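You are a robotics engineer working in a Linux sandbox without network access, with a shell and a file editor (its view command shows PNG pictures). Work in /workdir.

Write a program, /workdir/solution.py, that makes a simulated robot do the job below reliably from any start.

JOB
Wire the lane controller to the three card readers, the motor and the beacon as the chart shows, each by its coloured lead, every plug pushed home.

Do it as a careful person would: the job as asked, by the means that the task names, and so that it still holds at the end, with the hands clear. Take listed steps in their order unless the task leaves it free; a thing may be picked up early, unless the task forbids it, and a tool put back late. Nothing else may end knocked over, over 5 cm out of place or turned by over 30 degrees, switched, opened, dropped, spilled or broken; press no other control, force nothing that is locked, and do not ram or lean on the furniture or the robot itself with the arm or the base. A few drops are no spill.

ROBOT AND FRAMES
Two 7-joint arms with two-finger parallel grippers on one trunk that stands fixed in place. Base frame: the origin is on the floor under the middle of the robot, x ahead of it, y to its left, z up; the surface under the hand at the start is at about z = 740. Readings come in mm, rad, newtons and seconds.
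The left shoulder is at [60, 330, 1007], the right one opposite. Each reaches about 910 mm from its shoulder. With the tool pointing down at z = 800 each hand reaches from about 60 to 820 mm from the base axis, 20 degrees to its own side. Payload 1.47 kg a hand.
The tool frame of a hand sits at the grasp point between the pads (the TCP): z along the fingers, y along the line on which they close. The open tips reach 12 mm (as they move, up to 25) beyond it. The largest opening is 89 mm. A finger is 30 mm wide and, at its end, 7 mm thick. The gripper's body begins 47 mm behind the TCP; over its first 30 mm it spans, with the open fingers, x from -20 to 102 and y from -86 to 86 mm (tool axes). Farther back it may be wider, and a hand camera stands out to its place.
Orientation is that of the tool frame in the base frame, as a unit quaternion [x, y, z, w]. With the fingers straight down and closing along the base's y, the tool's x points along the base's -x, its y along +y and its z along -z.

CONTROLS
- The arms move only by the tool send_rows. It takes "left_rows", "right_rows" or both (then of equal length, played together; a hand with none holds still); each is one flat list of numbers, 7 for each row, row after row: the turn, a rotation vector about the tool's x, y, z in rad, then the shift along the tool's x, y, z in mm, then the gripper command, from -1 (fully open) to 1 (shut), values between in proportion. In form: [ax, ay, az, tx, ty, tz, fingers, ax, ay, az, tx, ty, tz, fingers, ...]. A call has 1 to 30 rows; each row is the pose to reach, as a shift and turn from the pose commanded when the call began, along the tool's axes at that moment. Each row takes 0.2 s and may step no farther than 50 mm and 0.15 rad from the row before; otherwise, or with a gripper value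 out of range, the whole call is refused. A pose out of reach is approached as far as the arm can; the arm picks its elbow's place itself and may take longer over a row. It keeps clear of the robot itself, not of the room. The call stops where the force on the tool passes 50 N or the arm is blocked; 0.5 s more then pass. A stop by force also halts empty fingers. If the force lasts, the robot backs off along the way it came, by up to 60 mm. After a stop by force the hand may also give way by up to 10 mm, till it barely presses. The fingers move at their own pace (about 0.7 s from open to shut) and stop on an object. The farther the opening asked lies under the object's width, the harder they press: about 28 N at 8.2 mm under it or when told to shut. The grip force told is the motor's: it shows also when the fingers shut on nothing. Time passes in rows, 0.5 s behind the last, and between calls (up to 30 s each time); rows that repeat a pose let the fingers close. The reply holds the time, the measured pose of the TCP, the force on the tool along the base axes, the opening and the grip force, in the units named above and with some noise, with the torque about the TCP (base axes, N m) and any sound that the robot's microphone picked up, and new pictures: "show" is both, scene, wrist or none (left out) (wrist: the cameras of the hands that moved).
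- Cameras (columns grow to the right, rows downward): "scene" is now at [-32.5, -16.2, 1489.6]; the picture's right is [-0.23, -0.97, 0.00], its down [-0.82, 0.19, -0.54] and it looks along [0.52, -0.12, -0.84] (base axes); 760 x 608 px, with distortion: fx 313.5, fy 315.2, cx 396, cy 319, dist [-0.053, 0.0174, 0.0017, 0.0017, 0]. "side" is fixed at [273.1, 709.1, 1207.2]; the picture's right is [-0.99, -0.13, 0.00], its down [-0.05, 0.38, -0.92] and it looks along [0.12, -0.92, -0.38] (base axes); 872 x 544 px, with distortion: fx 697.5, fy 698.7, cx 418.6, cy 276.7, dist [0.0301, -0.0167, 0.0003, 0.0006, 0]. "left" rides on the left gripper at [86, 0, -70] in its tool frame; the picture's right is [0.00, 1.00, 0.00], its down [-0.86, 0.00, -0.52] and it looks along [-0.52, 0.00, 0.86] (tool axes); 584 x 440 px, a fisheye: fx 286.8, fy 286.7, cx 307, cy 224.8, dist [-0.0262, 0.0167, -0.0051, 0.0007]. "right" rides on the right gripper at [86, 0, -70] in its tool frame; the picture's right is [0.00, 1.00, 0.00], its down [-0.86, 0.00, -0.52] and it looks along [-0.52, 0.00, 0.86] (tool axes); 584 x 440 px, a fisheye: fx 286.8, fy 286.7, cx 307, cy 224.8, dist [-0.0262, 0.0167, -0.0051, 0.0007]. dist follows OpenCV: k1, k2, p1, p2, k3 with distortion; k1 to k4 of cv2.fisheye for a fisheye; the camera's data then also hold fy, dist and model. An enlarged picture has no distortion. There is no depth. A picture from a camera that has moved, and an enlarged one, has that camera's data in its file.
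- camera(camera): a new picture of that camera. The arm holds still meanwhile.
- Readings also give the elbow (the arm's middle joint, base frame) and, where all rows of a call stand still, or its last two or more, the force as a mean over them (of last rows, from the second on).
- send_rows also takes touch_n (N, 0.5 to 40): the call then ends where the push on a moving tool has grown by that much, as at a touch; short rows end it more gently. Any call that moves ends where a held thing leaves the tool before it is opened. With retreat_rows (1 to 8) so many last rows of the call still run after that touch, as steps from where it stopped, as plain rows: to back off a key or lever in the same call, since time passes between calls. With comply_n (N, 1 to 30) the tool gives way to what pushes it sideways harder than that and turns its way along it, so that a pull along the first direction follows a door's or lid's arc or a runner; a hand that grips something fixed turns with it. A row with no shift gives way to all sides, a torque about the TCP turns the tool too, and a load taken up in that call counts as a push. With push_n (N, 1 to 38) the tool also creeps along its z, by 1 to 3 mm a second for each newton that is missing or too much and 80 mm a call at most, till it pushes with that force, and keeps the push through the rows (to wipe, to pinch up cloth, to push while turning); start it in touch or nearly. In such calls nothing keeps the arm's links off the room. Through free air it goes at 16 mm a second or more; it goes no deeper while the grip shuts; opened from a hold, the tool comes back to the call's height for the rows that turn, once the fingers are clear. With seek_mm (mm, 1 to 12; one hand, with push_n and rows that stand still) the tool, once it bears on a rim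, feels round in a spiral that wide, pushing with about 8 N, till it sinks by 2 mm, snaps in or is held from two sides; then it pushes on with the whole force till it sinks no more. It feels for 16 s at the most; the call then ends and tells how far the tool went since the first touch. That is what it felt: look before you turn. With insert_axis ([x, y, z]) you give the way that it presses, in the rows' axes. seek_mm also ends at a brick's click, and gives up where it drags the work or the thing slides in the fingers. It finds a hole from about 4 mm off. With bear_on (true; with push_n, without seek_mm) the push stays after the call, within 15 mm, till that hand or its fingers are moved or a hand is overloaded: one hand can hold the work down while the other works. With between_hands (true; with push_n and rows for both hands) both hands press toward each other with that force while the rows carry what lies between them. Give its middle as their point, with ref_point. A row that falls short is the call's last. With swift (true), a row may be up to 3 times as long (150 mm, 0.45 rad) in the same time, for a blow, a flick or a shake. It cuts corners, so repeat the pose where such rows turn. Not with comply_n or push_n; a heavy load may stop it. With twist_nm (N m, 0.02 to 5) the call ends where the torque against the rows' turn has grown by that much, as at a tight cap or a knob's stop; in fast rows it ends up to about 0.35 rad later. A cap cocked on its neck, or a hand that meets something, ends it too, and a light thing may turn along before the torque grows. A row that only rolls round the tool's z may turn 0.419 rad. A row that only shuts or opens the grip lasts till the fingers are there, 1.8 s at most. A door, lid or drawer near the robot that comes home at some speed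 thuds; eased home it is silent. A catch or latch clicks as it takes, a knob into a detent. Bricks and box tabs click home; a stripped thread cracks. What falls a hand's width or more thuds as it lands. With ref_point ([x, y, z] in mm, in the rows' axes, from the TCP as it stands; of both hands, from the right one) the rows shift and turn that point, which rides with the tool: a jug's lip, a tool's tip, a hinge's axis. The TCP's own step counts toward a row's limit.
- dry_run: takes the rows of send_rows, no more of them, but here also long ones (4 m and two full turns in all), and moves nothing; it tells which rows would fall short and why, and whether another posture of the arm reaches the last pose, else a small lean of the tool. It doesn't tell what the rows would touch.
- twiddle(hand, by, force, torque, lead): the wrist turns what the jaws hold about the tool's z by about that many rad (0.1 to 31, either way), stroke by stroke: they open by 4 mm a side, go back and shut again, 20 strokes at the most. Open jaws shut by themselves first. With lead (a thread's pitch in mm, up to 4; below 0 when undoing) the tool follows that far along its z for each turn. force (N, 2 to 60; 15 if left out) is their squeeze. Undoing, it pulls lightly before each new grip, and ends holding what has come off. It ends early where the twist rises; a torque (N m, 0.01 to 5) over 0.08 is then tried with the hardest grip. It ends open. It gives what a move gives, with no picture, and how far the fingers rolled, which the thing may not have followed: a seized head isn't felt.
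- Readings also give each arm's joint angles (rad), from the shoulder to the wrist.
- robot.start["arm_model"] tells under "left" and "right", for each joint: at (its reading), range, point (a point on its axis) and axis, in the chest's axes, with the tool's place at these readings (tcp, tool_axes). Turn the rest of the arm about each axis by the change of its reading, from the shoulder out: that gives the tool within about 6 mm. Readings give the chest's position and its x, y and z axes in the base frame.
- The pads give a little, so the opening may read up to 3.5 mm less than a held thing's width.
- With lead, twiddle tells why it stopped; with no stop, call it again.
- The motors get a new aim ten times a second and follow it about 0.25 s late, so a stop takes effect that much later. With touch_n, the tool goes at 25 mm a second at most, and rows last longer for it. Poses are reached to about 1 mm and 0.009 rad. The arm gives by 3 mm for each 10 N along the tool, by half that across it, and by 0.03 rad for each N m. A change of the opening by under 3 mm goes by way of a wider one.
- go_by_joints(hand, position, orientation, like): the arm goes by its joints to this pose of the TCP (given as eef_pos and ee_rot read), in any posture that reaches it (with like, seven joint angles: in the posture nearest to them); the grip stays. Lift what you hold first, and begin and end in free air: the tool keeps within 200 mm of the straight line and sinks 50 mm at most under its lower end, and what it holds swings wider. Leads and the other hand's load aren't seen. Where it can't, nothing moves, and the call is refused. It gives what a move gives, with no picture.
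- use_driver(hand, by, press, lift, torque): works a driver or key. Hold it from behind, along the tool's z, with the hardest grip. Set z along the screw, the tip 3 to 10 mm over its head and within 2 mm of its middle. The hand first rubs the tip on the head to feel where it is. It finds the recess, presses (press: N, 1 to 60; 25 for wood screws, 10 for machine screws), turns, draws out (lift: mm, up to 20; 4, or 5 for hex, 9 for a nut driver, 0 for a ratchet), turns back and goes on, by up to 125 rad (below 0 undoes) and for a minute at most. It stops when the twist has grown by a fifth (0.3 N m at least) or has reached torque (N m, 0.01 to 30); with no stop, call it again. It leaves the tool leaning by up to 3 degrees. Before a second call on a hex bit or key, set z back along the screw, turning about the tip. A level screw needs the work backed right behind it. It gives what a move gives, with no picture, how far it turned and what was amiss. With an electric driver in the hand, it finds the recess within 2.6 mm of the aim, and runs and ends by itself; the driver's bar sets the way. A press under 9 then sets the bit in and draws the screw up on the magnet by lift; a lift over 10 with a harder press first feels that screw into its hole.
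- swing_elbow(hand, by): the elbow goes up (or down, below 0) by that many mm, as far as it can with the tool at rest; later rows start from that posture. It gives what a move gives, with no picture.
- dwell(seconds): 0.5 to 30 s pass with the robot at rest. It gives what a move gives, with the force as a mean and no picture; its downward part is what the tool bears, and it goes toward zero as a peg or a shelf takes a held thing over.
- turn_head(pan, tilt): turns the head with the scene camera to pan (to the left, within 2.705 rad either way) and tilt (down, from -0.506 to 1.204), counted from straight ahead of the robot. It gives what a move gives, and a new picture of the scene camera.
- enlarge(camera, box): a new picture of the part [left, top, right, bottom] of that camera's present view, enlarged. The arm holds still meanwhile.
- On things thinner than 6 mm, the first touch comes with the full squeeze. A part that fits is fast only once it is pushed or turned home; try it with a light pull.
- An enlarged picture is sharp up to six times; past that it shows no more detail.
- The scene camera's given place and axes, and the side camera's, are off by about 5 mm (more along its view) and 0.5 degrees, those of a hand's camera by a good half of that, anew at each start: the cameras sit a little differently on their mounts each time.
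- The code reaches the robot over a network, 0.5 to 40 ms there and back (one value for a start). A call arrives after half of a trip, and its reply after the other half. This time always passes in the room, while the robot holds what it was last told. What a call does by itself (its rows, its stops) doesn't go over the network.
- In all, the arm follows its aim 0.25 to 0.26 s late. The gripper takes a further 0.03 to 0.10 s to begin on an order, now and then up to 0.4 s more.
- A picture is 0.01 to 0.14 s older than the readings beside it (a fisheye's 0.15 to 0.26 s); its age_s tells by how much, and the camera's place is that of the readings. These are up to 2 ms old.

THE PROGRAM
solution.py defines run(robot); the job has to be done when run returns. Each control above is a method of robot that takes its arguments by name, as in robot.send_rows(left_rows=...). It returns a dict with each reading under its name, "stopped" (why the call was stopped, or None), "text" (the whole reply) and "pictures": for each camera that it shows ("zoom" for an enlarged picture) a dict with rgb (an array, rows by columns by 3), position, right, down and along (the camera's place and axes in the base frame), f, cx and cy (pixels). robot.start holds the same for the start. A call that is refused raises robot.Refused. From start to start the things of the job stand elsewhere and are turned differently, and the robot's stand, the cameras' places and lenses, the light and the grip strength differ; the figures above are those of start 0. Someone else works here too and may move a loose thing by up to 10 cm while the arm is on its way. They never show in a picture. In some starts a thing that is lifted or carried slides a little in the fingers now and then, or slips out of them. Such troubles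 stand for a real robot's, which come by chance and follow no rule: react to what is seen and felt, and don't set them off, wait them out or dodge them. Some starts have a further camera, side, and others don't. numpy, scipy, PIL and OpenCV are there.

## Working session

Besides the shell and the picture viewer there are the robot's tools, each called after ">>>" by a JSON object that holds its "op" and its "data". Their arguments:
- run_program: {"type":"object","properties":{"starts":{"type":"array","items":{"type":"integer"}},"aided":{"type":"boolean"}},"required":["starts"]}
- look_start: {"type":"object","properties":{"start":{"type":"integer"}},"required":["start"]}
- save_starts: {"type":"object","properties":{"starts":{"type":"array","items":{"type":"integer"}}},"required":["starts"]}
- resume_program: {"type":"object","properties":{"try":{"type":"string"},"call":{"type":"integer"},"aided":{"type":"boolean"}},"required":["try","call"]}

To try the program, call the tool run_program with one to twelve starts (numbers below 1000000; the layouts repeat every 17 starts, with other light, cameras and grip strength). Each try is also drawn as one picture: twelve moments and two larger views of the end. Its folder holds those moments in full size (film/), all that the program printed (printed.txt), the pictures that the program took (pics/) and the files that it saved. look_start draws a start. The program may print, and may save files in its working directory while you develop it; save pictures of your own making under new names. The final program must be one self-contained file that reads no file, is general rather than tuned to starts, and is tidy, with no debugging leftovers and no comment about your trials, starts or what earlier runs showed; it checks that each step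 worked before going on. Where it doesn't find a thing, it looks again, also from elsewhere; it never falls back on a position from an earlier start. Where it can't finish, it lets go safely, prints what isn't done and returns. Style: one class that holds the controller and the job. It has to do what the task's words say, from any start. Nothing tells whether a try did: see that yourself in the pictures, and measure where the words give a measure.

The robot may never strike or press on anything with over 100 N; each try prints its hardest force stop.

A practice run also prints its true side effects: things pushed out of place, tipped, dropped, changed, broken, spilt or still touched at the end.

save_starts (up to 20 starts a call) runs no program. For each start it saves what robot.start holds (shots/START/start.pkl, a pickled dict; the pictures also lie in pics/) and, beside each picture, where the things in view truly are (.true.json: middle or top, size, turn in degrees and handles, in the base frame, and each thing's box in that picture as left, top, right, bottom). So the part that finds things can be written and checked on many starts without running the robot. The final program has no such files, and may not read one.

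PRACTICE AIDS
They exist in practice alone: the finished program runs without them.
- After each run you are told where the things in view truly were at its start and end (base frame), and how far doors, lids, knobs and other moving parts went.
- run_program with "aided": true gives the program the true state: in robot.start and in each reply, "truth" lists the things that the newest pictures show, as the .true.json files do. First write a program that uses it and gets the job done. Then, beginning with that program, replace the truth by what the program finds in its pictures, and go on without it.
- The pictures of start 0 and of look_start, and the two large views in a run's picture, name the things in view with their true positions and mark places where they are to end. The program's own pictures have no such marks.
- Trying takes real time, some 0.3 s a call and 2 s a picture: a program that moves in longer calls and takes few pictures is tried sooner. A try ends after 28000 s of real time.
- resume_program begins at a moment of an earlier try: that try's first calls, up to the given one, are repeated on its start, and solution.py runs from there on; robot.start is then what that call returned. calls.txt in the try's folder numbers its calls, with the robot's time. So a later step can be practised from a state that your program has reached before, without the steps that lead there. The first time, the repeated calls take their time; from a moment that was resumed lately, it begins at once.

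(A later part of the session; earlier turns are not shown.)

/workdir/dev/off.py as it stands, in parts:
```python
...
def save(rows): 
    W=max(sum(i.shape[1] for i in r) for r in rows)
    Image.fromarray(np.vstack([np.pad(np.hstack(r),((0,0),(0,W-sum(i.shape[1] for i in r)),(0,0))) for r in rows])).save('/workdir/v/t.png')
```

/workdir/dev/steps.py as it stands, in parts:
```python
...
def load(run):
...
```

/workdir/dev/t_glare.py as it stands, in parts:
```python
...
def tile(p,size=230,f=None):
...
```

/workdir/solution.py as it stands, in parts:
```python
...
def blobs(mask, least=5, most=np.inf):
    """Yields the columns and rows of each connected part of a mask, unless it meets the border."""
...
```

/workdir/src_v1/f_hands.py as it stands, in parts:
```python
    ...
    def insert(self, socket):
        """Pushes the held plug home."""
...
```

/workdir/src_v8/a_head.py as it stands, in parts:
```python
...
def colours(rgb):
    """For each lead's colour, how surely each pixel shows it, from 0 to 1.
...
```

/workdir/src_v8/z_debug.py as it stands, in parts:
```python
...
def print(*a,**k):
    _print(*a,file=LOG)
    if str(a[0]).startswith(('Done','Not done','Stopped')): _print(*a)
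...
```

```bash
cd /workdir && cat src/g_job.py src/z_debug.py src/z_final.py build.sh
```

```text
    # ---- Taking stock

    def in_sockets(self):
        """Looks which of the plugs that were pushed in are still home. Gives those that are in, home or not."""
        plugs = []
        for colour, sockets in self.wiring.items():
            for socket in filter(lambda socket: socket.pushed, sockets):
                view = self.overview[int(self.side(socket.place) < 0)]
                plug = self.fit_plug([view], colour, self.seat(socket, 3), LYING, (1.5, 0.9))
                out = -self.depth(plug.pose[:3]) - PLUGS[socket.kind].body[0]
                socket.home = min(out, 1.5) if socket.home is None else socket.home
                socket.pushed = plug.fit > 0.4 and out < PLUGS[socket.kind].pin[0]
                socket.wired = socket.pushed and out < socket.home + 1.0
                plug.pose, plug.socket = self.seat(socket, out), socket
                plugs += [plug] * int(socket.pushed)
        return plugs

    def add_loose(self, plugs, views, sides):
        """Adds to some plugs the clearest ones that views of the table show, up to two of each colour."""
        for colour in self.wiring:
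            found = []
            for view, side in zip(views, sides):
                middle = self.around([*self.row_middle[:2], TABLE + 7], [-200], [side], [0])[0]
                if sum(plug.colour == colour for plug in plugs) < 2:
                    found += [(plug, view) for plug in
                              self.find_plugs(view, colour, sheet(middle, *self.row_axes[:2], 460, 700, 1.0))]
            for plug, view in sorted(found, key=lambda sighting: -sighting[0].fit):
                mates = [other for other in plugs if other.colour == colour]
                if len(mates) < 2 and all(apart(plug.pose, mate.pose) > 11 for mate in mates):
                    self.note_leads(view, plug)
                    plugs.append(plug)

    def look_from_above(self, hand, side):
        """A view of one side of the table from a hand."""
        middle = self.around([*self.row_middle[:2], TABLE], [-200], [side], [0])[0]
        self.opening[hand] = FULL_OPENING
        self.approach(hand, np.array([*self.around(middle, [-90], [0], [270])[0], self.row_yaw, 0.5, 0]))
        view = self.look(hand, self.around(middle, [-200, 200], [-330, 330], [0]))
        self.park(hand)
        return view

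    def survey(self):
        """Finds all plugs with the scene camera; looks for missing ones with the hands, and along their leads."""
        self.stand_clear()
        middle, sides = [*self.row_middle[:2], TABLE], (230, -230)
        self.overview = [self.look("scene", self.around(middle, [-370, 50], [side - 290, side + 290], [0]))
                         for side in sides]
        plugs = self.in_sockets()
        self.add_loose(plugs, self.overview, sides)
        for hand in HANDS:
            if len(plugs) < SOCKET_COUNT:
                with suppress(Trouble):
                    self.add_loose(plugs, [self.look_from_above(hand, SIDE[hand] * 280)], [SIDE[hand] * 280])
        found = [plug.colour for plug in plugs]
        return plugs + [self.far_end(plug) for plug in plugs if found.count(plug.colour) == 1]

    # ---- Planning

    def setbacks_at(self, place, radius=12):
        """How many steps have failed at a place."""
        return sum(apart(step.place, place) < radius for step in self.setbacks)

    def grips(self, plug):
        """Yields each socket, hand and lean with which a plug can be wired from where it is."""
        empty = [socket for socket in self.wiring[plug.colour] if not socket.pushed]
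        for socket, hand, lean in product([plug.socket] if plug.socket else empty, HANDS, (0.1, 0.26, 0.42)):
            start, end = (self.hand_at(pose, self.hold_for(plug, lean)) for pose in (plug.pose, self.seat(socket)))
            if self.reaches(hand, end) and self.can_take(hand, start, 2 if plug.socket else 5):
                yield socket, hand, lean

    def plan_wiring(self, plug, mate):
        """The handiest way to wire a plug. A lead's first plug goes back along it, uncrossed, to spare its mate."""
        failed = [step for step in self.setbacks if apart(step.place, plug.pose) < (12 if plug.fit > 0.8 else 40)]
        left_of_mate = (plug.pose[:3] - mate.pose[:3]) @ plug_axes(plug.pose)[:, 1] > 0
        steps = []
        for socket, hand, lean in self.grips(plug):
            cost = (100 * abs(lean - (0.1 if plug.flanked else 0.25))
                    - 0.02 * SIDE[hand] * (socket.place[1] + plug.pose[1])
                    + sum(100 + 20 * (step.hand == hand) + 20 * (step.socket is socket) for step in failed))
            if not mate.socket:
                way = unit(socket.place - np.mean([other.place for other in self.wiring[plug.colour]], axis=0))
                crossed = (way @ self.row_axes[1] > 0) != left_of_mate
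                cost += 40 * crossed + 40 * (1 + way @ heading(plug.pose[3]))
            steps.append(Record(action=self.wire, plug=plug, place=plug.pose, hand=hand, socket=socket, lean=lean,
                                cost=cost))
        return cheapest(steps)

    def pinches(self, plug, course):
        """Yields the ways to pinch a plug's lead: first where it lies free, near the plug and in line with it."""
        shown = self.sample(self.overview, plug.colour, course[None, :, :3])[0][0] > 0.5
        distances = gaps(course, [plug.pose])
        slacks = distances[0] + TRACE_STEP * np.arange(len(course)) - distances
        styles = [(0.26, 0), (0.55, 0), (0.35, 0.4), (0.35, -0.4), (0.55, 0.75), (0.55, -0.75)]
        options = []
        for index, (lean, skew), about in product(np.flatnonzero(shown[3::2]) * 2 + 3, styles, (np.pi, 0)):
            place, yaw = course[index], course[index, 3] + about
            grip = self.pinch_at(place[:3], yaw + skew, lean)
            crowding = self.pinch_crowding(self.overview, plug.colour, place, grip[3], 24)
            cost = (4 * (index + slacks[index]) + 800 * self.setbacks_at(place, 25) + 100 * (lean + abs(skew))
                    + (crowding >= 5) * (600 + 5 * crowding))
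            if crowding < 80 and self.clears_boxes(grip):
                options.append(Record(cost=cost, index=index, slack=slacks[index], place=place, yaw=yaw, lean=lean,
                                      grip=grip, crowding=crowding))
        for option, hand in product(sorted(options, key=lambda option: option.cost), HANDS):
            if self.can_take(hand, option.grip):
                yield Record(**vars(option), hand=hand)

    def leads_seen(self):
        """For each colour, the places on the table where its lead is seen."""
        points, _, _ = footprint([*self.row_middle[:2], TABLE + 3], self.row_yaw, np.arange(TABLE_FRONT, 0, 3),
                                 np.arange(-560, 560, 3.0))
        return {colour: points[self.sample(self.overview, colour, points)[0] > 0.5] for colour in self.wiring}

    def plan_landing(self, plug, mate, pinch, clutter, fixed):
        """Where best to draw a pinched lead straight to, so that its plug, following like a trailer, can be taken."""
        rod = (plug.pose[:3] - pinch.place[:3]) * [1, 1, 0]
        rod_yaw, rod_length = np.arctan2(rod[1], rod[0]), np.linalg.norm(rod)
        lengths, angles = np.meshgrid(np.arange(15, 271, 15), np.linspace(-1.75, 1.75, 15))
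        turns = 2 * np.arctan(np.tan(angles / 2) * np.exp(-lengths / rod_length)) - angles
        spots = pinch.place[:3] - (lengths[..., None] + 0.7 * pinch.slack) * heading(rod_yaw - angles)
        places = spots + (rod_length + 0.7 * pinch.slack) * heading(rod_yaw + turns) + 4 * UP
        room, depths = gaps(places, clutter), self.depth(places)
        costs = (0.4 * lengths + 30 * np.abs(turns) + 3 * np.abs(depths - np.clip(depths, TABLE_FRONT + 90, -95))
                 + np.maximum(35 + 0.1 * rod_length - room, 0) * 10 + np.maximum(12 - room, 0).cumsum(axis=1) * 3
                 + 500 * (gaps(spots, fixed) < 16).cumsum(axis=1).clip(0, 1))
        allowed = ((gaps(places, [plug.pose]) > 30 + 0.1 * rod_length) & (self.depth(spots) > TABLE_FRONT + 40)
                   & (np.abs(self.side(spots)) < self.side(self.sockets[0].place) + 130))
        if mate.socket:
            allowed &= gaps(spots, [mate.pose]) + TRACE_STEP * pinch.index < LEAD_REACH
        tows = []
        for at in sorted(zip(*np.nonzero(allowed)), key=lambda at: costs[at])[:25]:
            landing = self.unwound(pinch.hand, self.pinch_at(spots[at], pinch.yaw + turns[at], pinch.lean))
            way = np.linspace(self.unwound(pinch.hand, pinch.grip), landing, 6)
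            if (abs(way[-1, 3] - way[0, 3]) < 2.6 and self.can_take(pinch.hand, landing)
                    and all(self.clears_boxes(raised(pose, 20)) for pose in way)):
                laid = Record(**{**vars(plug), "pose": np.array([*places[at], plug.pose[3] + turns[at], 0, 0])})
                enough = any(self.grips(laid))
                tows.append(Record(action=self.tow, plug=plug, place=pinch.place, hand=pinch.hand, socket=None,
                                   pinch=pinch, landing=landing, cost=pinch.cost + costs[at] + 500 * (not enough)))
                if enough:
                    break
        return cheapest(tows)

    def plan_tow(self, plug, mate):
        """The handiest way to tow a plug to where it can be taken."""
        course, seen = self.trace(plug, 300), self.leads_seen()
        own = seen.pop(plug.colour)
        begun = [colour for colour in seen if any(socket.pushed for socket in self.wiring[colour])]
        fixed = np.vstack([np.empty((0, 3))] + [seen[colour] for colour in begun])
        tows = []
        for pinch in islice(self.pinches(plug, course), 40):
            towed = (gaps(own, [plug.pose]) < 22) | (gaps(own, course[:pinch.index + 8]) < 10)
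            tows.append(self.plan_landing(plug, mate, pinch, np.vstack([own[~towed], *seen.values()]), fixed))
        return cheapest(tows)

    def drape(self, colour):
        """Where a lead will hang once it is wired: from its sockets down to a point between them."""
        ends = [self.seat(socket, 14)[:3] for socket in self.wiring[colour]]
        tip = np.mean(ends, axis=0) - np.sqrt(max(LEAD_REACH ** 2 - apart(*ends) ** 2, 0)) / 2 * self.row_axes[0]
        return np.vstack([np.linspace(end, tip, 20) for end in ends])

    def hidden(self, plug, others):
        """How much of a plug's half of its lead lies under the leads of some other plugs."""
        course = self.trace(plug, LEAD_REACH // 2)[:, :3]
        line = np.linspace(course[:-1], course[1:], TRACE_STEP, endpoint=False).reshape(1, -1, 3)
        return sum((self.sample(self.overview, colour, line)[0] > 0.5).sum()
                   for colour in {other.colour for other in others})

    def loops_round(self, plug, others):
        """Whether a plug's lead passes under and over another one, round which wiring it would draw a noose."""
        pairs = (pair for pair in combinations(others, 2) if pair[0].colour == pair[1].colour)
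        return any(self.hidden(plug, pair) > 2 and all(self.hidden(end, [plug]) > 2 for end in pair) for pair in pairs)

    def rank(self, pair, plugs):
        """When a lead is to be wired, the lower the sooner.

        One that is begun goes first, then those near the boxes. One waits that would catch a loose lead in a
        noose, that lies under a loose lead, or that would come to hang over a loose plug.
        """
        colour, loose = pair[0].colour, [plug for plug in pair if not plug.socket]
        others = [plug for plug in plugs if not plug.socket and plug.colour != colour]
        if len(loose) < 2:
            waits = any(self.loops_round(plug, others) for plug in loose)
            return 800 if waits else -400 - 150 * (colour == self.last_colour)
        return (80 * sum(plug.covered for plug in pair) - max(self.depth(plug.pose[:3]) for plug in pair)
                + 90 * sum(gaps([plug.pose], self.drape(colour))[0] < 25 for plug in others)
                + min(8 * sum(self.hidden(plug, others) for plug in pair), 100))

    def next_step(self, plugs):
        """The next plug to wire or, if the lead whose turn it is has none that can be taken, to tow."""
        tasks = []
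        for colour in self.wiring:
            pair = [plug for plug in plugs if plug.colour == colour]
            failed = [step for step in self.setbacks if step.plug.colour == colour]
            rank = self.rank(pair, plugs) + 15 * len(failed) ** 2 if pair else 0
            for plug, mate in permutations(pair, 2):
                if plug.socket and plug.socket.wired:
                    continue
                wiring = self.plan_wiring(plug, mate)
                if wiring:
                    doubt = 100 * plug.covered + 500 * max(0.8 - plug.fit, 0)
                    tasks.append((rank + wiring.cost + doubt, wiring, plug, mate))
                if not plug.socket:
                    tows_failed = sum(not step.socket and apart(step.plug.pose, plug.pose) < 30 for step in failed)
                    delay = 220 if wiring else 70 + 0.3 * max(self.depth(plug.pose[:3]) + 100, 0)
                    tasks.append((rank + delay + 90 * tows_failed, None, plug, mate))
        for _, wiring, plug, mate in sorted(tasks, key=lambda task: task[0]):
            step = wiring or self.plan_tow(plug, mate) or plug.covered and self.plan_tow(self.far_end(mate), mate)
            if step:
                return step
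        return None

    # ---- The job

    def prepare(self):
        """Finds and measures the sockets and reads the chart."""
        self.stand_clear()
        self.turn_head(np.array([620, -60, TABLE + 30]))
        self.find_sockets()
        self.turn_head(self.row_middle - 100 * self.row_axes[0])
        self.measure_sockets()
        self.stand_clear()
        self.wiring = self.read_chart()

    def attempt(self, step):
        """Does a step, and leaves its hand empty and clear whether it works or not."""
        self.last_colour = step.plug.colour
        try:
            step.action(step)
        except (Trouble, self.robot.Refused) as trouble:
            print(f"Setback: {trouble}.")
            self.setbacks.append(step)
            if self.held and self.reading[f"{step.hand}_width"] > 8:
                self.put_back()
        finally:
            self.held = None
            self.let_go(step.hand)

    def work(self):
        """Does the job, and tells what is left of it."""
        try:
            self.prepare()
            plugs = self.survey()
            for _ in range(MOST_STEPS):
                step = self.next_step(plugs)
                if step is None:
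                    break
                self.attempt(step)
                plugs = self.survey()
        except (Trouble, self.robot.Refused) as trouble:
            print(f"Stopped: {trouble}.")
            with suppress(self.robot.Refused):
                self.stand_clear()
        left = [colour for colour, sockets in self.wiring.items() if not all(socket.wired for socket in sockets)]
        if not self.wiring or left:
            print(f"Not done: these leads aren't wired: {', '.join(left or HUES)}.")
        else:
            print("Done: every plug is home.")


import pickle, time
np.set_printoptions(precision=1,suppress=True,linewidth=220)
LOG=open('log.txt','w',buffering=1)
_print=print
def print(*a,**k):
    _print(*a,file=LOG)
    if str(a[0]).startswith(('Done','Not done','Stopped')): _print(*a)
def _p(x): return str(np.round(np.array(x,float)*[1,1,1,57.3,57.3,57.3][:len(x)],1))
def _pl(x): return '%s %s fit %.2f%s%s%s'%(x.colour,_p(x.pose),getattr(x,'fit',0),' COV'*int(x.covered),' fl'*int(x.flanked),' IN' if x.socket else '')
def _t(w): return '#%d t%.0f'%(w.n,w.reading['time'])
def _true(w,tag):
    r=w.reading
    if w.held and 'truth' in r:
        g=w.held_pose(); T=[t for t in r['truth'] if t['name']==w.held.colour+' plug']
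        if T:
            t=min(T,key=lambda t:np.linalg.norm(t['centre']-g[:3])); print('      TRUE',tag,(t['centre']-g[:3])@plug_axes(g)-[1.5*(w.held.colour not in('red','orange')),0,0],t.get('tilt'))
def _wrap(name,before=None,after=None):
    f=getattr(Wirer,name)
    def g(w,*a,**k):
        if before: before(w,*a,**k)
        r=f(w,*a,**k)
        if after: after(w,r,*a,**k)
        return r
    setattr(Wirer,name,g)
def _survey(w,plugs):
    print(_t(w),'survey wired',''.join(str(int(s.wired)) for s in w.sockets))
    for p in plugs:
        if not(p.socket and p.socket.wired): print('      .',_pl(p))
    d=dict(w.__dict__); d['robot']=None; d.pop('prepare',0); d['overview']=[]; d['setbacks']=[Record(**{**vars(s),'action':None}) for s in w.setbacks]
    keep=[s.sightings for s in w.sockets]
    for s in w.sockets: s.sightings=[]
    d['reading']={k:v for k,v in w.reading.items() if k!='pictures'}
    d['lenses']={k:{**v,'rgb':v['rgb'][...,:0]} for k,v in w.lenses.items()}
    d['plugs']=plugs; d['zooms']=w.zoom_ids
    pickle.dump(d,open('state_%03d.pkl'%w.n,'wb'))
    w.clock=time.process_time()
def _step(w,s,plugs):
    if s is None: return
    if s.socket: print(_t(w),'WIRE',_pl(s.plug),'->',[id(x) for x in w.sockets].index(id(s.socket)),s.hand,s.lean)
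    else: print(_t(w),'TOW',_pl(s.plug),s.hand,'at',_p(s.place),'grip',_p(s.pinch.grip),'to',_p(s.landing),'crowd',s.pinch.crowding,'cost %.0f'%s.cost,'cpu %.1f'%(time.process_time()-w.clock))
def _fit(w,r,views,colour,guess,doubt,*a):
    if doubt is HELD: print('   held',_p([*((r.pose[:3]-guess[:3])@plug_axes(guess)),*(r.pose[3:]-guess[3:])]),'fit %.2f'%r.fit); _true(w,'carried')
    if doubt is PROPPED: print('   propped fit',_pl(r))
_wrap('survey',after=_survey); _wrap('next_step',after=_step); _wrap('fit_plug',after=_fit)
_wrap('inspect',after=lambda w,r,*a:print('  ',_t(w),'inspected',_pl(r)))
_wrap('lower',after=lambda w,r,h,g:print('  ',_t(w),'lowered miss',_p(w.pose(h)-w.unwound(h,g)),w.reading[h+'_force']))
_wrap('set_fingers',after=lambda w,r,h,o:o<20 and print('  ',_t(w),'took',r,'asked',o,w.reading[h+'_finger_force']))
_push=Wirer.push
def push(w,s):
    held=w.held
    try: _push(w,s)
    finally:
        keep,w.held=w.held,held
        print('  ',_t(w),'pushed',_p(w.held_pose()-w.seat(s)),s.pushed,s.home); w.held=keep
Wirer.push=push; Wirer.snaps=0
_wrap('look',after=lambda w,r,c,p:setattr(w,'zoom_ids',getattr(w,'zoom_ids',[])+[(w.n,c)]))
_call=Wirer.call
def call(w,control,**a):
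    w.n+=1
    try: r=_call(w,control,**a)
    except Exception as e:
        print('   #%d'%w.n,control,'REFUSED',e); raise
    extra=[l for l in r['text'].split('\n') if l and not l.startswith(('left_','right_','chest','head','time'))]
    with open('moves.txt','a') as f:
        for h in HANDS:
            if h+'_rows' in a or a.get('hand')==h:
                _print('#%d t%.1f'%(w.n,r['time']),control,h,len(a.get(h+'_rows',[]))//7,_p(w.pose(h)),r[h+'_joint angles'],'w',r[h+'_width'],r[h+'_finger_force'],'F',r[h+'_force'],extra,file=f)
    heard=[l for l in extra if l.startswith('heard') or 'out of reach' in l or 'leant' in l]
    if (r['stopped'] or heard) and not (heard==['heard: snap'] and 'seek_mm' in a): print('   !#%d'%w.n,control,(r['stopped'] or '')[:150],heard,[(r[h+'_force'],r[h+'_width']) for h in HANDS if h+'_rows' in a],[l for l in extra if 'first touch' in l])
    elif 'seek_mm' in a: print('   snap',str(r['stopped'])[:18],[l[-18:] for l in extra if 'first touch' in l])
    return r
def _goal(w,hand,*goals,**a):
    with open('moves.txt','a') as f: _print('   goal',*(_p(g) for g in goals),file=f)
_wrap('move',before=_goal)
Wirer.call=call; Wirer.n=0; Wirer.clock=0
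def run(robot):
    w=Wirer(robot)
    w.work()
    L=open('log.txt').read()
    _print('steps',L.count(' WIRE ')+L.count(' TOW '),'tows',L.count(' TOW '),'setbacks',L.count('Setback'),'leant',L.count('leant'),'refused',L.count('REFUSED'))


def run(robot):
    Wirer(robot).work()
#!/bin/bash
cd /workdir; cat src/[a-g]_*.py src/${1:-z_debug}.py > solution.py; python3 -c "import solution"
```

```bash
cd /workdir && grep -n "last_colour" src/*.py; rm -f v/t.png; python3 dev/t_glare.py a 4; cat dev/off.py; ls runs | tail -30
```

```text
src/g_job.py:184:            return 800 if waits else -400 - 150 * (colour == self.last_colour)
src/g_job.py:227:        self.last_colour = step.plug.colour
26
import sys,json,pickle,glob,numpy as np,cv2
sys.path.insert(0,'/workdir')
from PIL import Image
import solution as S
np.set_printoptions(precision=2,suppress=True,linewidth=200)
def pic(png):
    p=json.load(open(png[:-4]+'.json')); p['rgb']=np.array(Image.open(png).convert('RGB')); p['position']=np.array(p['position']); return p
class Fake:
    def __init__(s,n): s.start=pickle.load(open(f'/workdir/shots/{n if n<37 else n%17}/start.pkl','rb'))
def wirer(n=0): return S.Wirer(Fake(n))
def state(run):
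    w=S.Wirer.__new__(S.Wirer); w.__dict__=pickle.load(open(run+'/state.pkl','rb')); return w
def truth(n):
    T=json.load(open(f'/workdir/shots/{n%17}/pics/000_scene.true.json'))['things']
    o=[]
    for t in T:
        if 'plug' in t['name']:
            y=np.radians(t['yaw']+90); o.append((t['name'].split()[0],np.array(t['centre'])-1.5*S.heading(y),y))
    return o
def st(run,k=None):
    f=sorted(glob.glob(f'/workdir/runs/{run}/state_*.pkl'))[0] if k is None else f'/workdir/runs/{run}/state_{k:03d}.pkl'
    w=S.Wirer.__new__(S.Wirer); w.__dict__=pickle.load(open(f,'rb')); w.parts={k:S.plug_parts(k) for k in S.PLUGS}; w.run_=run; return w
def vw(w,cam,k): return w.view_of(cam,pic(f'/workdir/runs/{w.run_}/pics/{k:03d}_zoom.png'))
def overlay(w,v,kind,pose,size=420,span=34,mask=None):
    c=S.project(v,pose[:3]); r=span*v.f/((pose[:3]-v.place)@v.axes[:,2]); s=size/2/r
    M=np.array([[s,0,size/2-s*c[0]],[0,s,size/2-s*c[1]]])
    src=v.rgb if mask is None else np.dstack([(S.colours(v.rgb)[mask]*200).astype(np.uint8)]*3)
    im=cv2.warpAffine(src,M,(size,size),flags=cv2.INTER_CUBIC)
    for part in w.parts[kind]:
        P=S.project(v,pose[:3]+part@S.plug_axes(pose).T)@M[:,:2].T+M[:,2]
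        cv2.polylines(im,[cv2.convexHull((P*16).astype(np.int32))],True,(255,0,255),1,cv2.LINE_AA,4)
    return im
def save(rows): 
    W=max(sum(i.shape[1] for i in r) for r in rows)
    Image.fromarray(np.vstack([np.pad(np.hstack(r),((0,0),(0,W-sum(i.shape[1] for i in r)),(0,0))) for r in rows])).save('/workdir/v/t.png')
045_start1153
045_start1154
045_start1155
045_start1162
045_start1165
045_start1166
045_start1167
045_start1182
045_start1183
045_start1184
046_start1183
047_start1183
048_start1200
048_start1217
048_start1234
048_start1251
048_start1268
048_start1285
049_start102004
049_start119005
049_start136006
049_start153007
049_start170008
049_start187009
049_start204010
049_start221011
049_start34000
049_start51001
049_start68002
049_start85003
```

View /workdir/v/t.png

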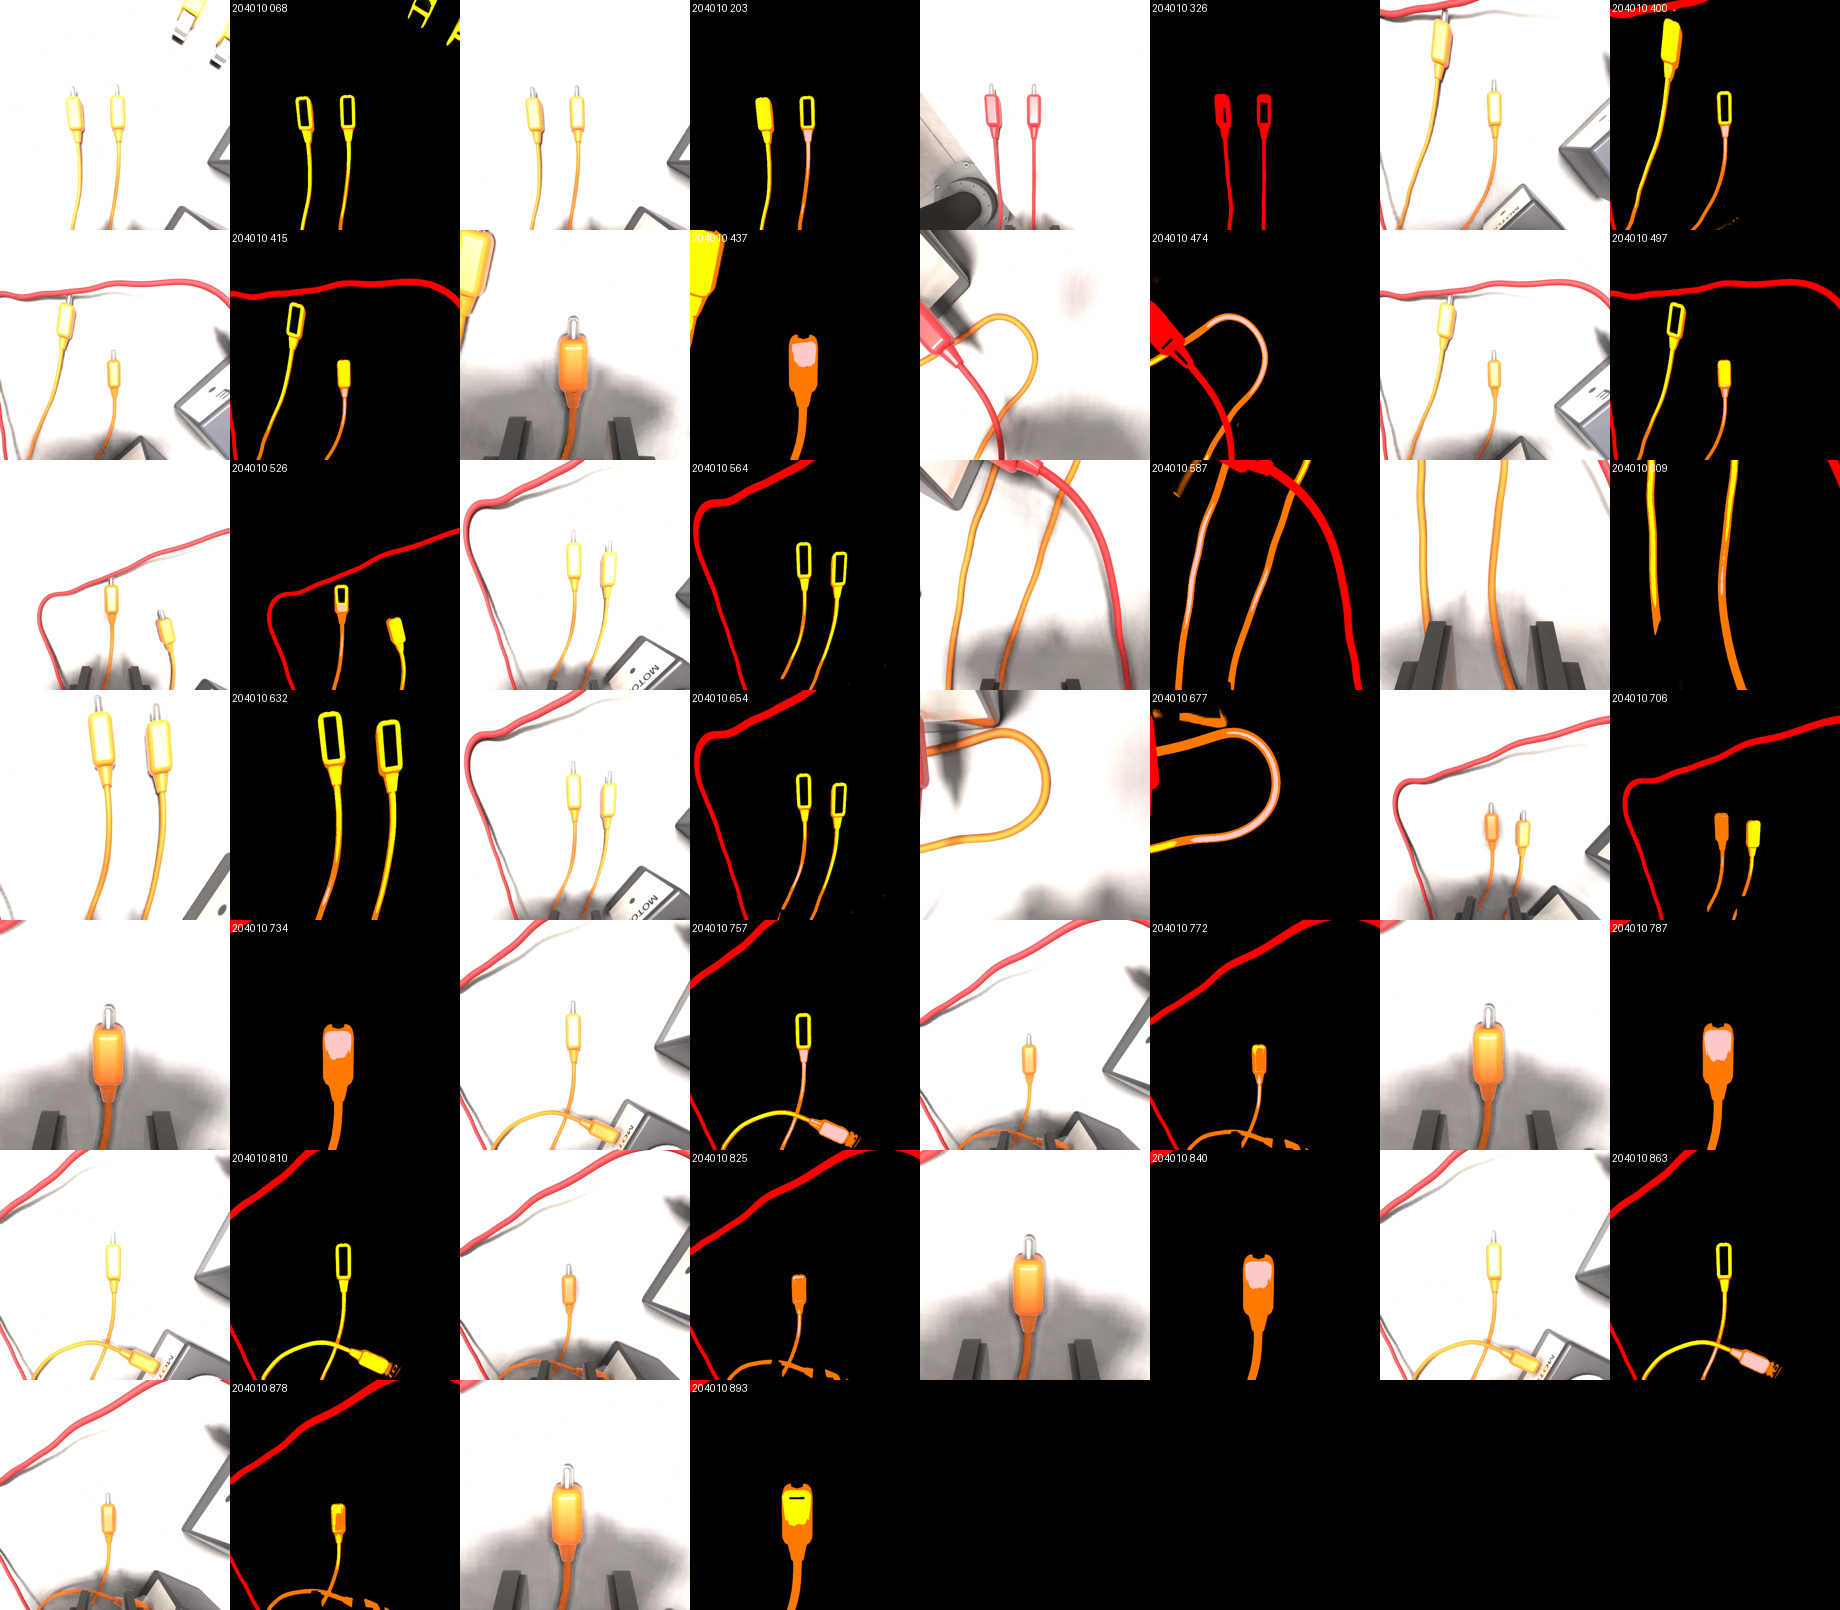

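```bash
cd /workdir && cat > dev/t_glare2.py <<'E'
"""which glaring hand pictures hold true yellow; G/B histograms of clipped pixels"""
import sys; sys.path.insert(0,'dev')
from off import *
from PIL import ImageDraw
R=pickle.load(open('v/expo.pkl','rb'))
ALL=[x for o in R for x in o]
print(len(ALL),ALL[0])
import collections
c=collections.Counter((x[0].split('/')[1],bool(x[2])) for x in ALL if x[3]>0.3)
n=collections.Counter((x[0].split('/')[1],bool(x[2])) for x in ALL)
for k in sorted(c,key=lambda k:-c[k]/n[k])[:25]: print(k,c[k],n[k])
print(len({k[0] for k in n}),'runs')
c=collections.Counter((x[0].split('/')[1]) for x in ALL if x[2] and x[3]>0.05)
print(c)
E
python3 dev/t_glare2.py; ls dev; grep -l expo.pkl dev/*
```

```text
10212 ('runs/022_start1003/pics/005_zoom.png', 5, True, 0.001157943492357573, 0.0005403736297668674)
('049_start204010', False) 109 144
('043_start1121', True) 13 28
('037_start1081', False) 2 7
('033_start1081', False) 11 64
('027_start1030', False) 12 97
('022_start1008', False) 4 41
('044_start1147', False) 3 40
('036_start1114', False) 4 58
('049_start136006', False) 2 42
('043_start1123', False) 2 44
('027_start1067', False) 2 46
('044_start1143', False) 2 48
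('049_start85003', False) 2 51
('027_start1036', False) 1 40
('033_start1031', False) 1 40
('043_start1133', False) 1 40
('027_start1025', False) 1 41
('045_start1152', False) 1 44
('045_start1165', False) 1 47
130 runs
Counter({'023_start1012': 34, '043_start1121': 27, '027_start1033': 19, '027_start1050': 17, '027_start1067': 16, '036_start1107': 15, '043_start1124': 15, '023_start1016': 14, '049_start170008': 11, '024_start1016': 9, '026_start1016': 5, '025_start1016': 1, '049_start136006': 1, '049_start34000': 1})
base.py
cam.py
ends.py
exp.sh
k1.py
k2.py
kin.py
lg.sh
lib0.py
links.py
log.sh
off.py
outs.py
patch.py
resume.sh
s1.py
seq.py
sheet.py
solution_044.py
steps.py
t_dir.py
t_expo.py
t_fb.py
t_fill.py
t_flip.py
t_front.py
t_glare.py
t_glare2.py
t_held.py
t_hue.py
t_match.py
t_miss.py
t_noose.py
t_pin.py
t_pinch.py
t_plan.py
t_plugs.py
t_px.py
t_replay.py
t_repush.py
t_rev.py
t_sight.py
t_sight2.py
t_sock.py
t_top.py
t_tows.py
t_trace.py
t_under.py
t_views.py
t_wired.py
dev/t_expo.py
dev/t_glare.py
dev/t_glare2.py
```

```bash
cd /workdir && cat > dev/t_glare3.py <<'E'
"""G/B scatter of clipped warm pixels: real orange (204010) and synthetically brightened orange and yellow"""
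import sys; sys.path.insert(0,'dev')
from off import *
R=pickle.load(open('v/expo.pkl','rb'))
ALL=[x for o in R for x in o]
rng=np.random.default_rng(0)
def load(p): return np.array(Image.open(p).convert('RGB'))
def hist(px):
    H=np.zeros((256,256)); np.add.at(H,(255-px[:,2],px[:,1]),1)
    H=np.log1p(H); return cv2.resize((255*H/H.max()).astype(np.uint8),(400,400),interpolation=cv2.INTER_NEAREST)
real=[load(x[0]) for x in ALL if '204010' in x[0] and x[3]>0.3 and x[1]>395][::3]
px=np.vstack([a[(a[...,0]>248)&(a[...,1].astype(int)-a[...,2]>25)] for a in real])
T=[np.dstack([hist(px)]*3)]
P=[x[0] for x in ALL if not x[2] and x[3]<0.01 and x[1]>62]
P=[P[i] for i in rng.choice(len(P),150,replace=False)]
O={k:[] for k in (1.0,1.4,1.8)}; Y={k:[] for k in O}
for p in P:
    a=load(p); sh=S.colours(a)
    for k in O:
        b=np.clip(a*k,0,255).astype(np.uint8)
        for D,c in ((O,'orange'),(Y,'yellow')):
            m=cv2.erode((sh[c]>0.9).astype(np.uint8),np.ones((3,3)))>0
            D[k].append(b[m&(b[...,0]>248)])
for k in O:
    o,y=hist(np.vstack(O[k])),hist(np.vstack(Y[k]))
    T.append(np.dstack([o,y,y*0]))
save([T])
E
rm -f v/t.png; python3 dev/t_glare3.py
```

```text
(no output)
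```

View /workdir/v/t.png

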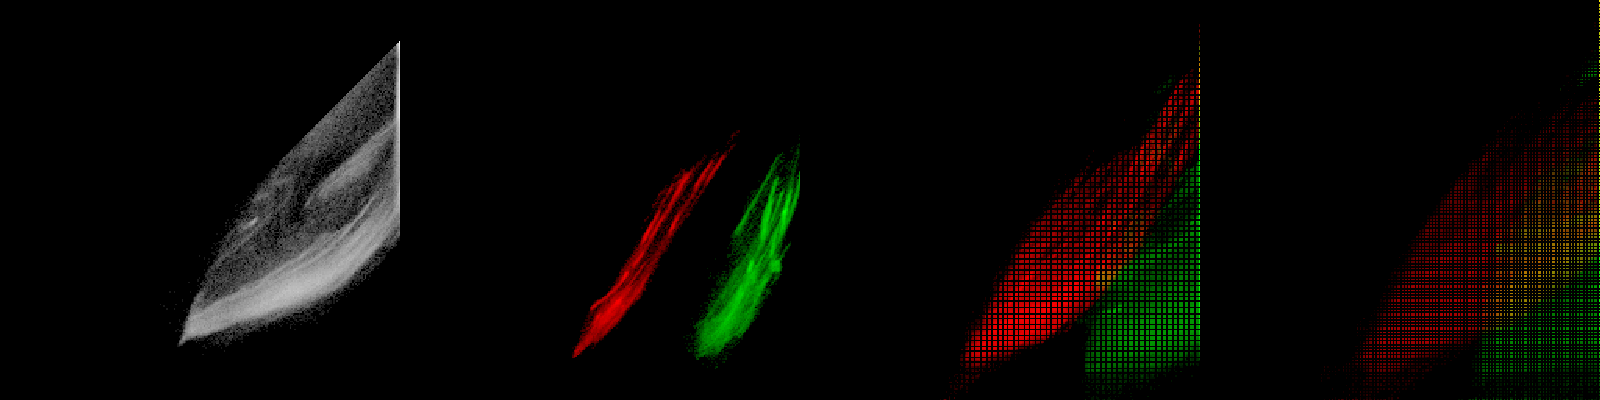

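```bash
cd /workdir && cp solution.py dev/solution_049.py && cat > dev/t_glare4.py <<'E'
"""scores variants of colours() on brightened pictures, against the masks of the plain ones"""
import sys; sys.path.insert(0,'dev')
from off import *
import solution_049 as OLD
from multiprocessing import Pool
cv2.setNumThreads(1)
HUES=S.HUES; blobs=S.blobs
R=pickle.load(open('v/expo.pkl','rb'))
ALL=[x for o in R for x in o]
def load(p): return np.array(Image.open(p).convert('RGB'))
def variant(rgb,w=0.02,sizes=(41,161),most=np.inf,sure=0.0):
    some = rgb[::4, ::4].reshape(-1, 3)
    ground = np.median(some[some.sum(axis=1) >= np.median(some.sum(axis=1))], axis=0)
    hue, saturation, value = cv2.split(cv2.cvtColor((rgb / ground).astype(np.float32), cv2.COLOR_RGB2HSV))
    glare = rgb.max(axis=2) > 248
    saturation[rgb.min(axis=2) > 228] = 0
    strength = (np.clip((saturation - np.where(glare, 0.12, 0.22)) / 0.2, 0, 1)
                * np.clip((saturation * value - 0.06) / 0.08, 0, 1)).astype(np.float32)
    offsets = np.abs((np.arange(361) - np.reshape(list(HUES.values()), (-1, 1)) + 180) % 360 - 180)
    nearest = np.where(offsets.min(axis=0) < 35, offsets.argmin(axis=0), -1)[hue.astype(int)]
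    pale = (cv2.erode(saturation, np.ones((7, 7))) > 0.14) & (value > 0.7)
    shares = {}
    for index, colour in enumerate(HUES):
        near = cv2.blur(strength * (nearest == index) * (saturation > 0.45), (81, 81)) > 0.02
        shares[colour] = np.maximum(strength, pale & near) * (nearest == index)
    votes=(shares["orange"]*np.where(glare,1,sure)-shares["yellow"]*np.where(glare,w,1))*saturation**2
    amid=sum(cv2.blur(votes,(s,s)) for s in sizes)>0
    paled = shares["yellow"] * (glare & amid)
    shares.update(orange=shares["orange"] + paled, yellow=shares["yellow"] - paled)
    for share in shares.values():
        for columns, rows in map(np.transpose, blobs(share < 0.7,most=most)):
            if glare[rows, columns].mean() > 0.9:
                share[rows, columns] = 1
    return shares
V={'old':lambda a,m:OLD.colours(a),
   'w02':lambda a,m:variant(a,0.02,most=m),
   'w01':lambda a,m:variant(a,0.01,most=m),
   'w05':lambda a,m:variant(a,0.05,most=m),
   'w02 81':lambda a,m:variant(a,0.02,(81,),most=m),
   'w02 121':lambda a,m:variant(a,0.02,(121,),most=m),
   'w02 21,61,181':lambda a,m:variant(a,0.02,(21,61,181),most=m),
   }
def most_of(p):
    j=json.load(open(p[:-4]+'.json')); return 300*(j['f']/(j['position'][2]-740))**2
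def one(job):
    p,k=job; a=load(p); ref=OLD.colours(a); m=most_of(p)
    b=np.clip(a*k+np.random.default_rng(0).uniform(0,k,a.shape)*(k>1),0,255).astype(np.uint8); out=[]
    for f in V.values():
        sh=f(b,m)
        out.append([[((ref[c]>0.5)&(sh[c]>0.5)).sum(),(ref[c]>0.5).sum(),((ref[c]<0.1)&(sh[c]>0.5)).sum()] for c in HUES])
    return out
def real(p):
    a=load(p); m=most_of(p)
    return [[(sh[c]>0.5).sum() for c in ('orange','yellow')] for sh in (f(a,m) for f in V.values())]
if __name__=='__main__':
    rng=np.random.default_rng(0)
    with Pool(8) as pool:
        r=np.array(pool.map(real,[x[0] for x in ALL if '204010' in x[0] and x[3]>0.3 and x[1]>395][::2]))
        print('real orange share / pictures with >10% yellow')
        for n,v in zip(V,r.transpose(1,0,2)): print('  %-14s %.3f %d of %d'%(n,v[:,0].sum()/v.sum(),(v[:,1]>0.1*v.sum(1)).sum(),len(v)))
        for scene in (False,True):
            P=[x[0] for x in ALL if bool(x[2])==scene and x[3]<0.3 and x[1]>62]
            P=[P[i] for i in rng.choice(len(P),100,replace=False)]
            for k in (1.0,1.3,1.7):
                r=np.array(pool.map(one,[(p,k) for p in P])).sum(0)
                print('scene' if scene else 'hand',k,'recall | false, by colour')
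                for n,v in zip(V,r): print('  %-14s'%n,np.round(v[:,0]/v[:,1],3).tolist(),'|',np.round(v[:,2]/v[:,1],3).tolist())
E
nproc; time python3 dev/t_glare4.py
```

```text
2
real orange share / pictures with >10% yellow
  old            0.647 44 of 46
  w02            0.903 19 of 46
  w01            0.906 19 of 46
  w05            0.892 20 of 46
  w02 81         0.908 16 of 46
  w02 121        0.923 14 of 46
  w02 21,61,181  0.898 19 of 46
hand 1.0 recall | false, by colour
  old            [1.0, 1.0, 1.0, 1.0, 1.0] | [0.0, 0.0, 0.0, 0.0, 0.0]
  w02            [1.0, 1.0, 1.0, 1.0, 1.0] | [0.0, 0.0, 0.0, 0.0, 0.0]
  w01            [1.0, 1.0, 1.0, 1.0, 1.0] | [0.0, 0.0, 0.0, 0.0, 0.0]
  w05            [1.0, 1.0, 1.0, 1.0, 1.0] | [0.0, 0.0, 0.0, 0.0, 0.0]
  w02 81         [1.0, 1.0, 1.0, 1.0, 1.0] | [0.0, 0.0, 0.0, 0.0, 0.0]
  w02 121        [1.0, 1.0, 1.0, 1.0, 1.0] | [0.0, 0.0, 0.0, 0.0, 0.0]
  w02 21,61,181  [1.0, 1.0, 1.0, 1.0, 1.0] | [0.0, 0.0, 0.0, 0.0, 0.0]
hand 1.3 recall | false, by colour
  old            [0.997, 0.981, 0.991, 0.996, 0.996] | [0.004, 0.018, 0.026, 0.0, 0.017]
  w02            [0.997, 0.993, 0.983, 0.996, 0.996] | [0.004, 0.02, 0.003, 0.0, 0.016]
  w01            [0.997, 0.993, 0.982, 0.996, 0.996] | [0.004, 0.021, 0.003, 0.0, 0.016]
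  w05            [0.997, 0.993, 0.984, 0.996, 0.996] | [0.004, 0.018, 0.003, 0.0, 0.016]
  w02 81         [0.997, 0.993, 0.983, 0.996, 0.996] | [0.004, 0.02, 0.003, 0.0, 0.016]
  w02 121        [0.997, 0.993, 0.984, 0.996, 0.996] | [0.004, 0.018, 0.003, 0.0, 0.016]
  w02 21,61,181  [0.997, 0.993, 0.983, 0.996, 0.996] | [0.004, 0.02, 0.003, 0.0, 0.016]
hand 1.7 recall | false, by colour
  old            [0.971, 0.769, 0.926, 0.977, 0.951] | [0.014, 0.033, 0.217, 0.002, 0.032]
  w02            [0.992, 0.985, 0.931, 0.968, 0.958] | [0.014, 0.034, 0.004, 0.002, 0.032]
  w01            [0.992, 0.985, 0.929, 0.968, 0.958] | [0.014, 0.037, 0.004, 0.002, 0.032]
  w05            [0.992, 0.985, 0.932, 0.968, 0.958] | [0.014, 0.033, 0.004, 0.002, 0.032]
  w02 81         [0.992, 0.979, 0.932, 0.968, 0.958] | [0.014, 0.033, 0.008, 0.002, 0.032]
  w02 121        [0.992, 0.985, 0.932, 0.968, 0.958] | [0.014, 0.033, 0.004, 0.002, 0.032]
  w02 21,61,181  [0.992, 0.985, 0.931, 0.968, 0.958] | [0.014, 0.034, 0.004, 0.002, 0.032]
scene 1.0 recall | false, by colour
  old            [1.0, 1.0, 1.0, 1.0, 1.0] | [0.0, 0.0, 0.0, 0.0, 0.0]
  w02            [1.0, 1.0, 1.0, 1.0, 1.0] | [0.0, 0.0, 0.0, 0.0, 0.0]
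  w01            [1.0, 1.0, 1.0, 1.0, 1.0] | [0.0, 0.0, 0.0, 0.0, 0.0]
  w05            [1.0, 1.0, 1.0, 1.0, 1.0] | [0.0, 0.0, 0.0, 0.0, 0.0]
  w02 81         [1.0, 1.0, 1.0, 1.0, 1.0] | [0.0, 0.0, 0.0, 0.0, 0.0]
  w02 121        [1.0, 1.0, 1.0, 1.0, 1.0] | [0.0, 0.0, 0.0, 0.0, 0.0]
  w02 21,61,181  [1.0, 1.0, 1.0, 1.0, 1.0] | [0.0, 0.0, 0.0, 0.0, 0.0]
scene 1.3 recall | false, by colour
  old            [0.994, 0.979, 0.956, 0.99, 0.988] | [0.011, 0.138, 0.04, 0.001, 0.007]
  w02            [0.994, 0.989, 0.956, 0.99, 0.988] | [0.011, 0.133, 0.012, 0.001, 0.007]
  w01            [0.994, 0.989, 0.956, 0.99, 0.988] | [0.011, 0.133, 0.012, 0.001, 0.007]
  w05            [0.994, 0.989, 0.956, 0.99, 0.988] | [0.011, 0.133, 0.012, 0.001, 0.007]
  w02 81         [0.994, 0.989, 0.956, 0.99, 0.988] | [0.011, 0.133, 0.012, 0.001, 0.007]
  w02 121        [0.994, 0.989, 0.956, 0.99, 0.988] | [0.011, 0.133, 0.012, 0.001, 0.007]
  w02 21,61,181  [0.994, 0.989, 0.956, 0.99, 0.988] | [0.011, 0.133, 0.012, 0.001, 0.007]
scene 1.7 recall | false, by colour
  old            [0.967, 0.714, 0.844, 0.982, 0.951] | [0.007, 0.222, 0.245, 0.001, 0.01]
  w02            [0.972, 0.934, 0.843, 0.984, 0.953] | [0.007, 0.223, 0.021, 0.001, 0.01]
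  w01            [0.972, 0.934, 0.843, 0.984, 0.953] | [0.007, 0.224, 0.021, 0.001, 0.01]
  w05            [0.972, 0.933, 0.844, 0.984, 0.953] | [0.007, 0.222, 0.022, 0.001, 0.01]
  w02 81         [0.972, 0.934, 0.843, 0.984, 0.953] | [0.007, 0.223, 0.022, 0.001, 0.01]
  w02 121        [0.972, 0.934, 0.845, 0.984, 0.953] | [0.007, 0.221, 0.022, 0.001, 0.01]
  w02 21,61,181  [0.972, 0.934, 0.843, 0.984, 0.953] | [0.007, 0.227, 0.019, 0.001, 0.01]
real	3m27.376s
user	6m18.327s
sys	0m19.574s
```

```bash
cd /workdir && cat > dev/t_glare5.py <<'E'
import sys; sys.path.insert(0,'dev')
from t_glare4 import *
import t_glare as G
P=[x[0] for x in ALL if '204010' in x[0] and x[3]>0.3 and x[1]>62]
T=[]
for p in P:
    a=load(p); m=most_of(p); sh=variant(a,0.02,(121,),m)
    y,o=(sh['yellow']>0.5),(sh['orange']>0.5)
    if y.sum()>0.1*(o.sum()+y.sum()):
        print(p[-12:],a.shape,y.sum(),o.sum(),(y&o).sum(),np.percentile(a[y][:,0],[5,25,50,75]))
        T.append(G.tile(p,f=lambda a:sh))
T=T[::max(1,len(T)//20)][:20]
save([T[i:i+4] for i in range(0,len(T),4)])
E
rm -f v/t.png; python3 dev/t_glare5.py | head -20
```

```text
068_zoom.png (584, 584, 3) 8213 6393 0 [228. 251. 255. 255.]
070_zoom.png (584, 584, 3) 10807 7754 0 [242. 253. 255. 255.]
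081_zoom.png (584, 584, 3) 5362 4504 0 [235. 250. 255. 255.]
083_zoom.png (584, 584, 3) 2704 7483 0 [232. 248. 254. 255.]
203_zoom.png (584, 584, 3) 4913 7537 0 [238. 251. 255. 255.]
205_zoom.png (584, 584, 3) 1333 7395 0 [237. 247. 253. 255.]
314_zoom.png (584, 584, 3) 5928 6518 0 [239. 252. 255. 255.]
316_zoom.png (584, 584, 3) 958 7614 0 [236. 244. 248. 255.]
400_zoom.png (584, 584, 3) 2290 13248 0 [235. 243. 250. 255.]
413_zoom.png (584, 584, 3) 2307 12837 41 [235. 244. 250. 255.]
415_zoom.png (584, 584, 3) 1339 8652 0 [235. 245. 254. 255.]
433_zoom.png (584, 584, 3) 4340 10687 0 [237. 248. 255. 255.]
446_zoom.png (584, 584, 3) 3340 13614 0 [247. 254. 255. 255.]
483_zoom.png (584, 584, 3) 3799 7871 439 [240. 251. 255. 255.]
495_zoom.png (584, 584, 3) 4645 10097 24 [237. 249. 255. 255.]
497_zoom.png (584, 584, 3) 1127 9062 0 [235. 243. 251. 255.]
505_zoom.png (584, 584, 3) 4784 6725 0 [248. 254. 255. 255.]
524_zoom.png (584, 584, 3) 4337 7039 34 [240. 251. 255. 255.]
551_zoom.png (584, 584, 3) 2506 7071 0 [237. 246. 254. 255.]
553_zoom.png (584, 584, 3) 1385 6341 0 [240. 250. 255. 255.]
```

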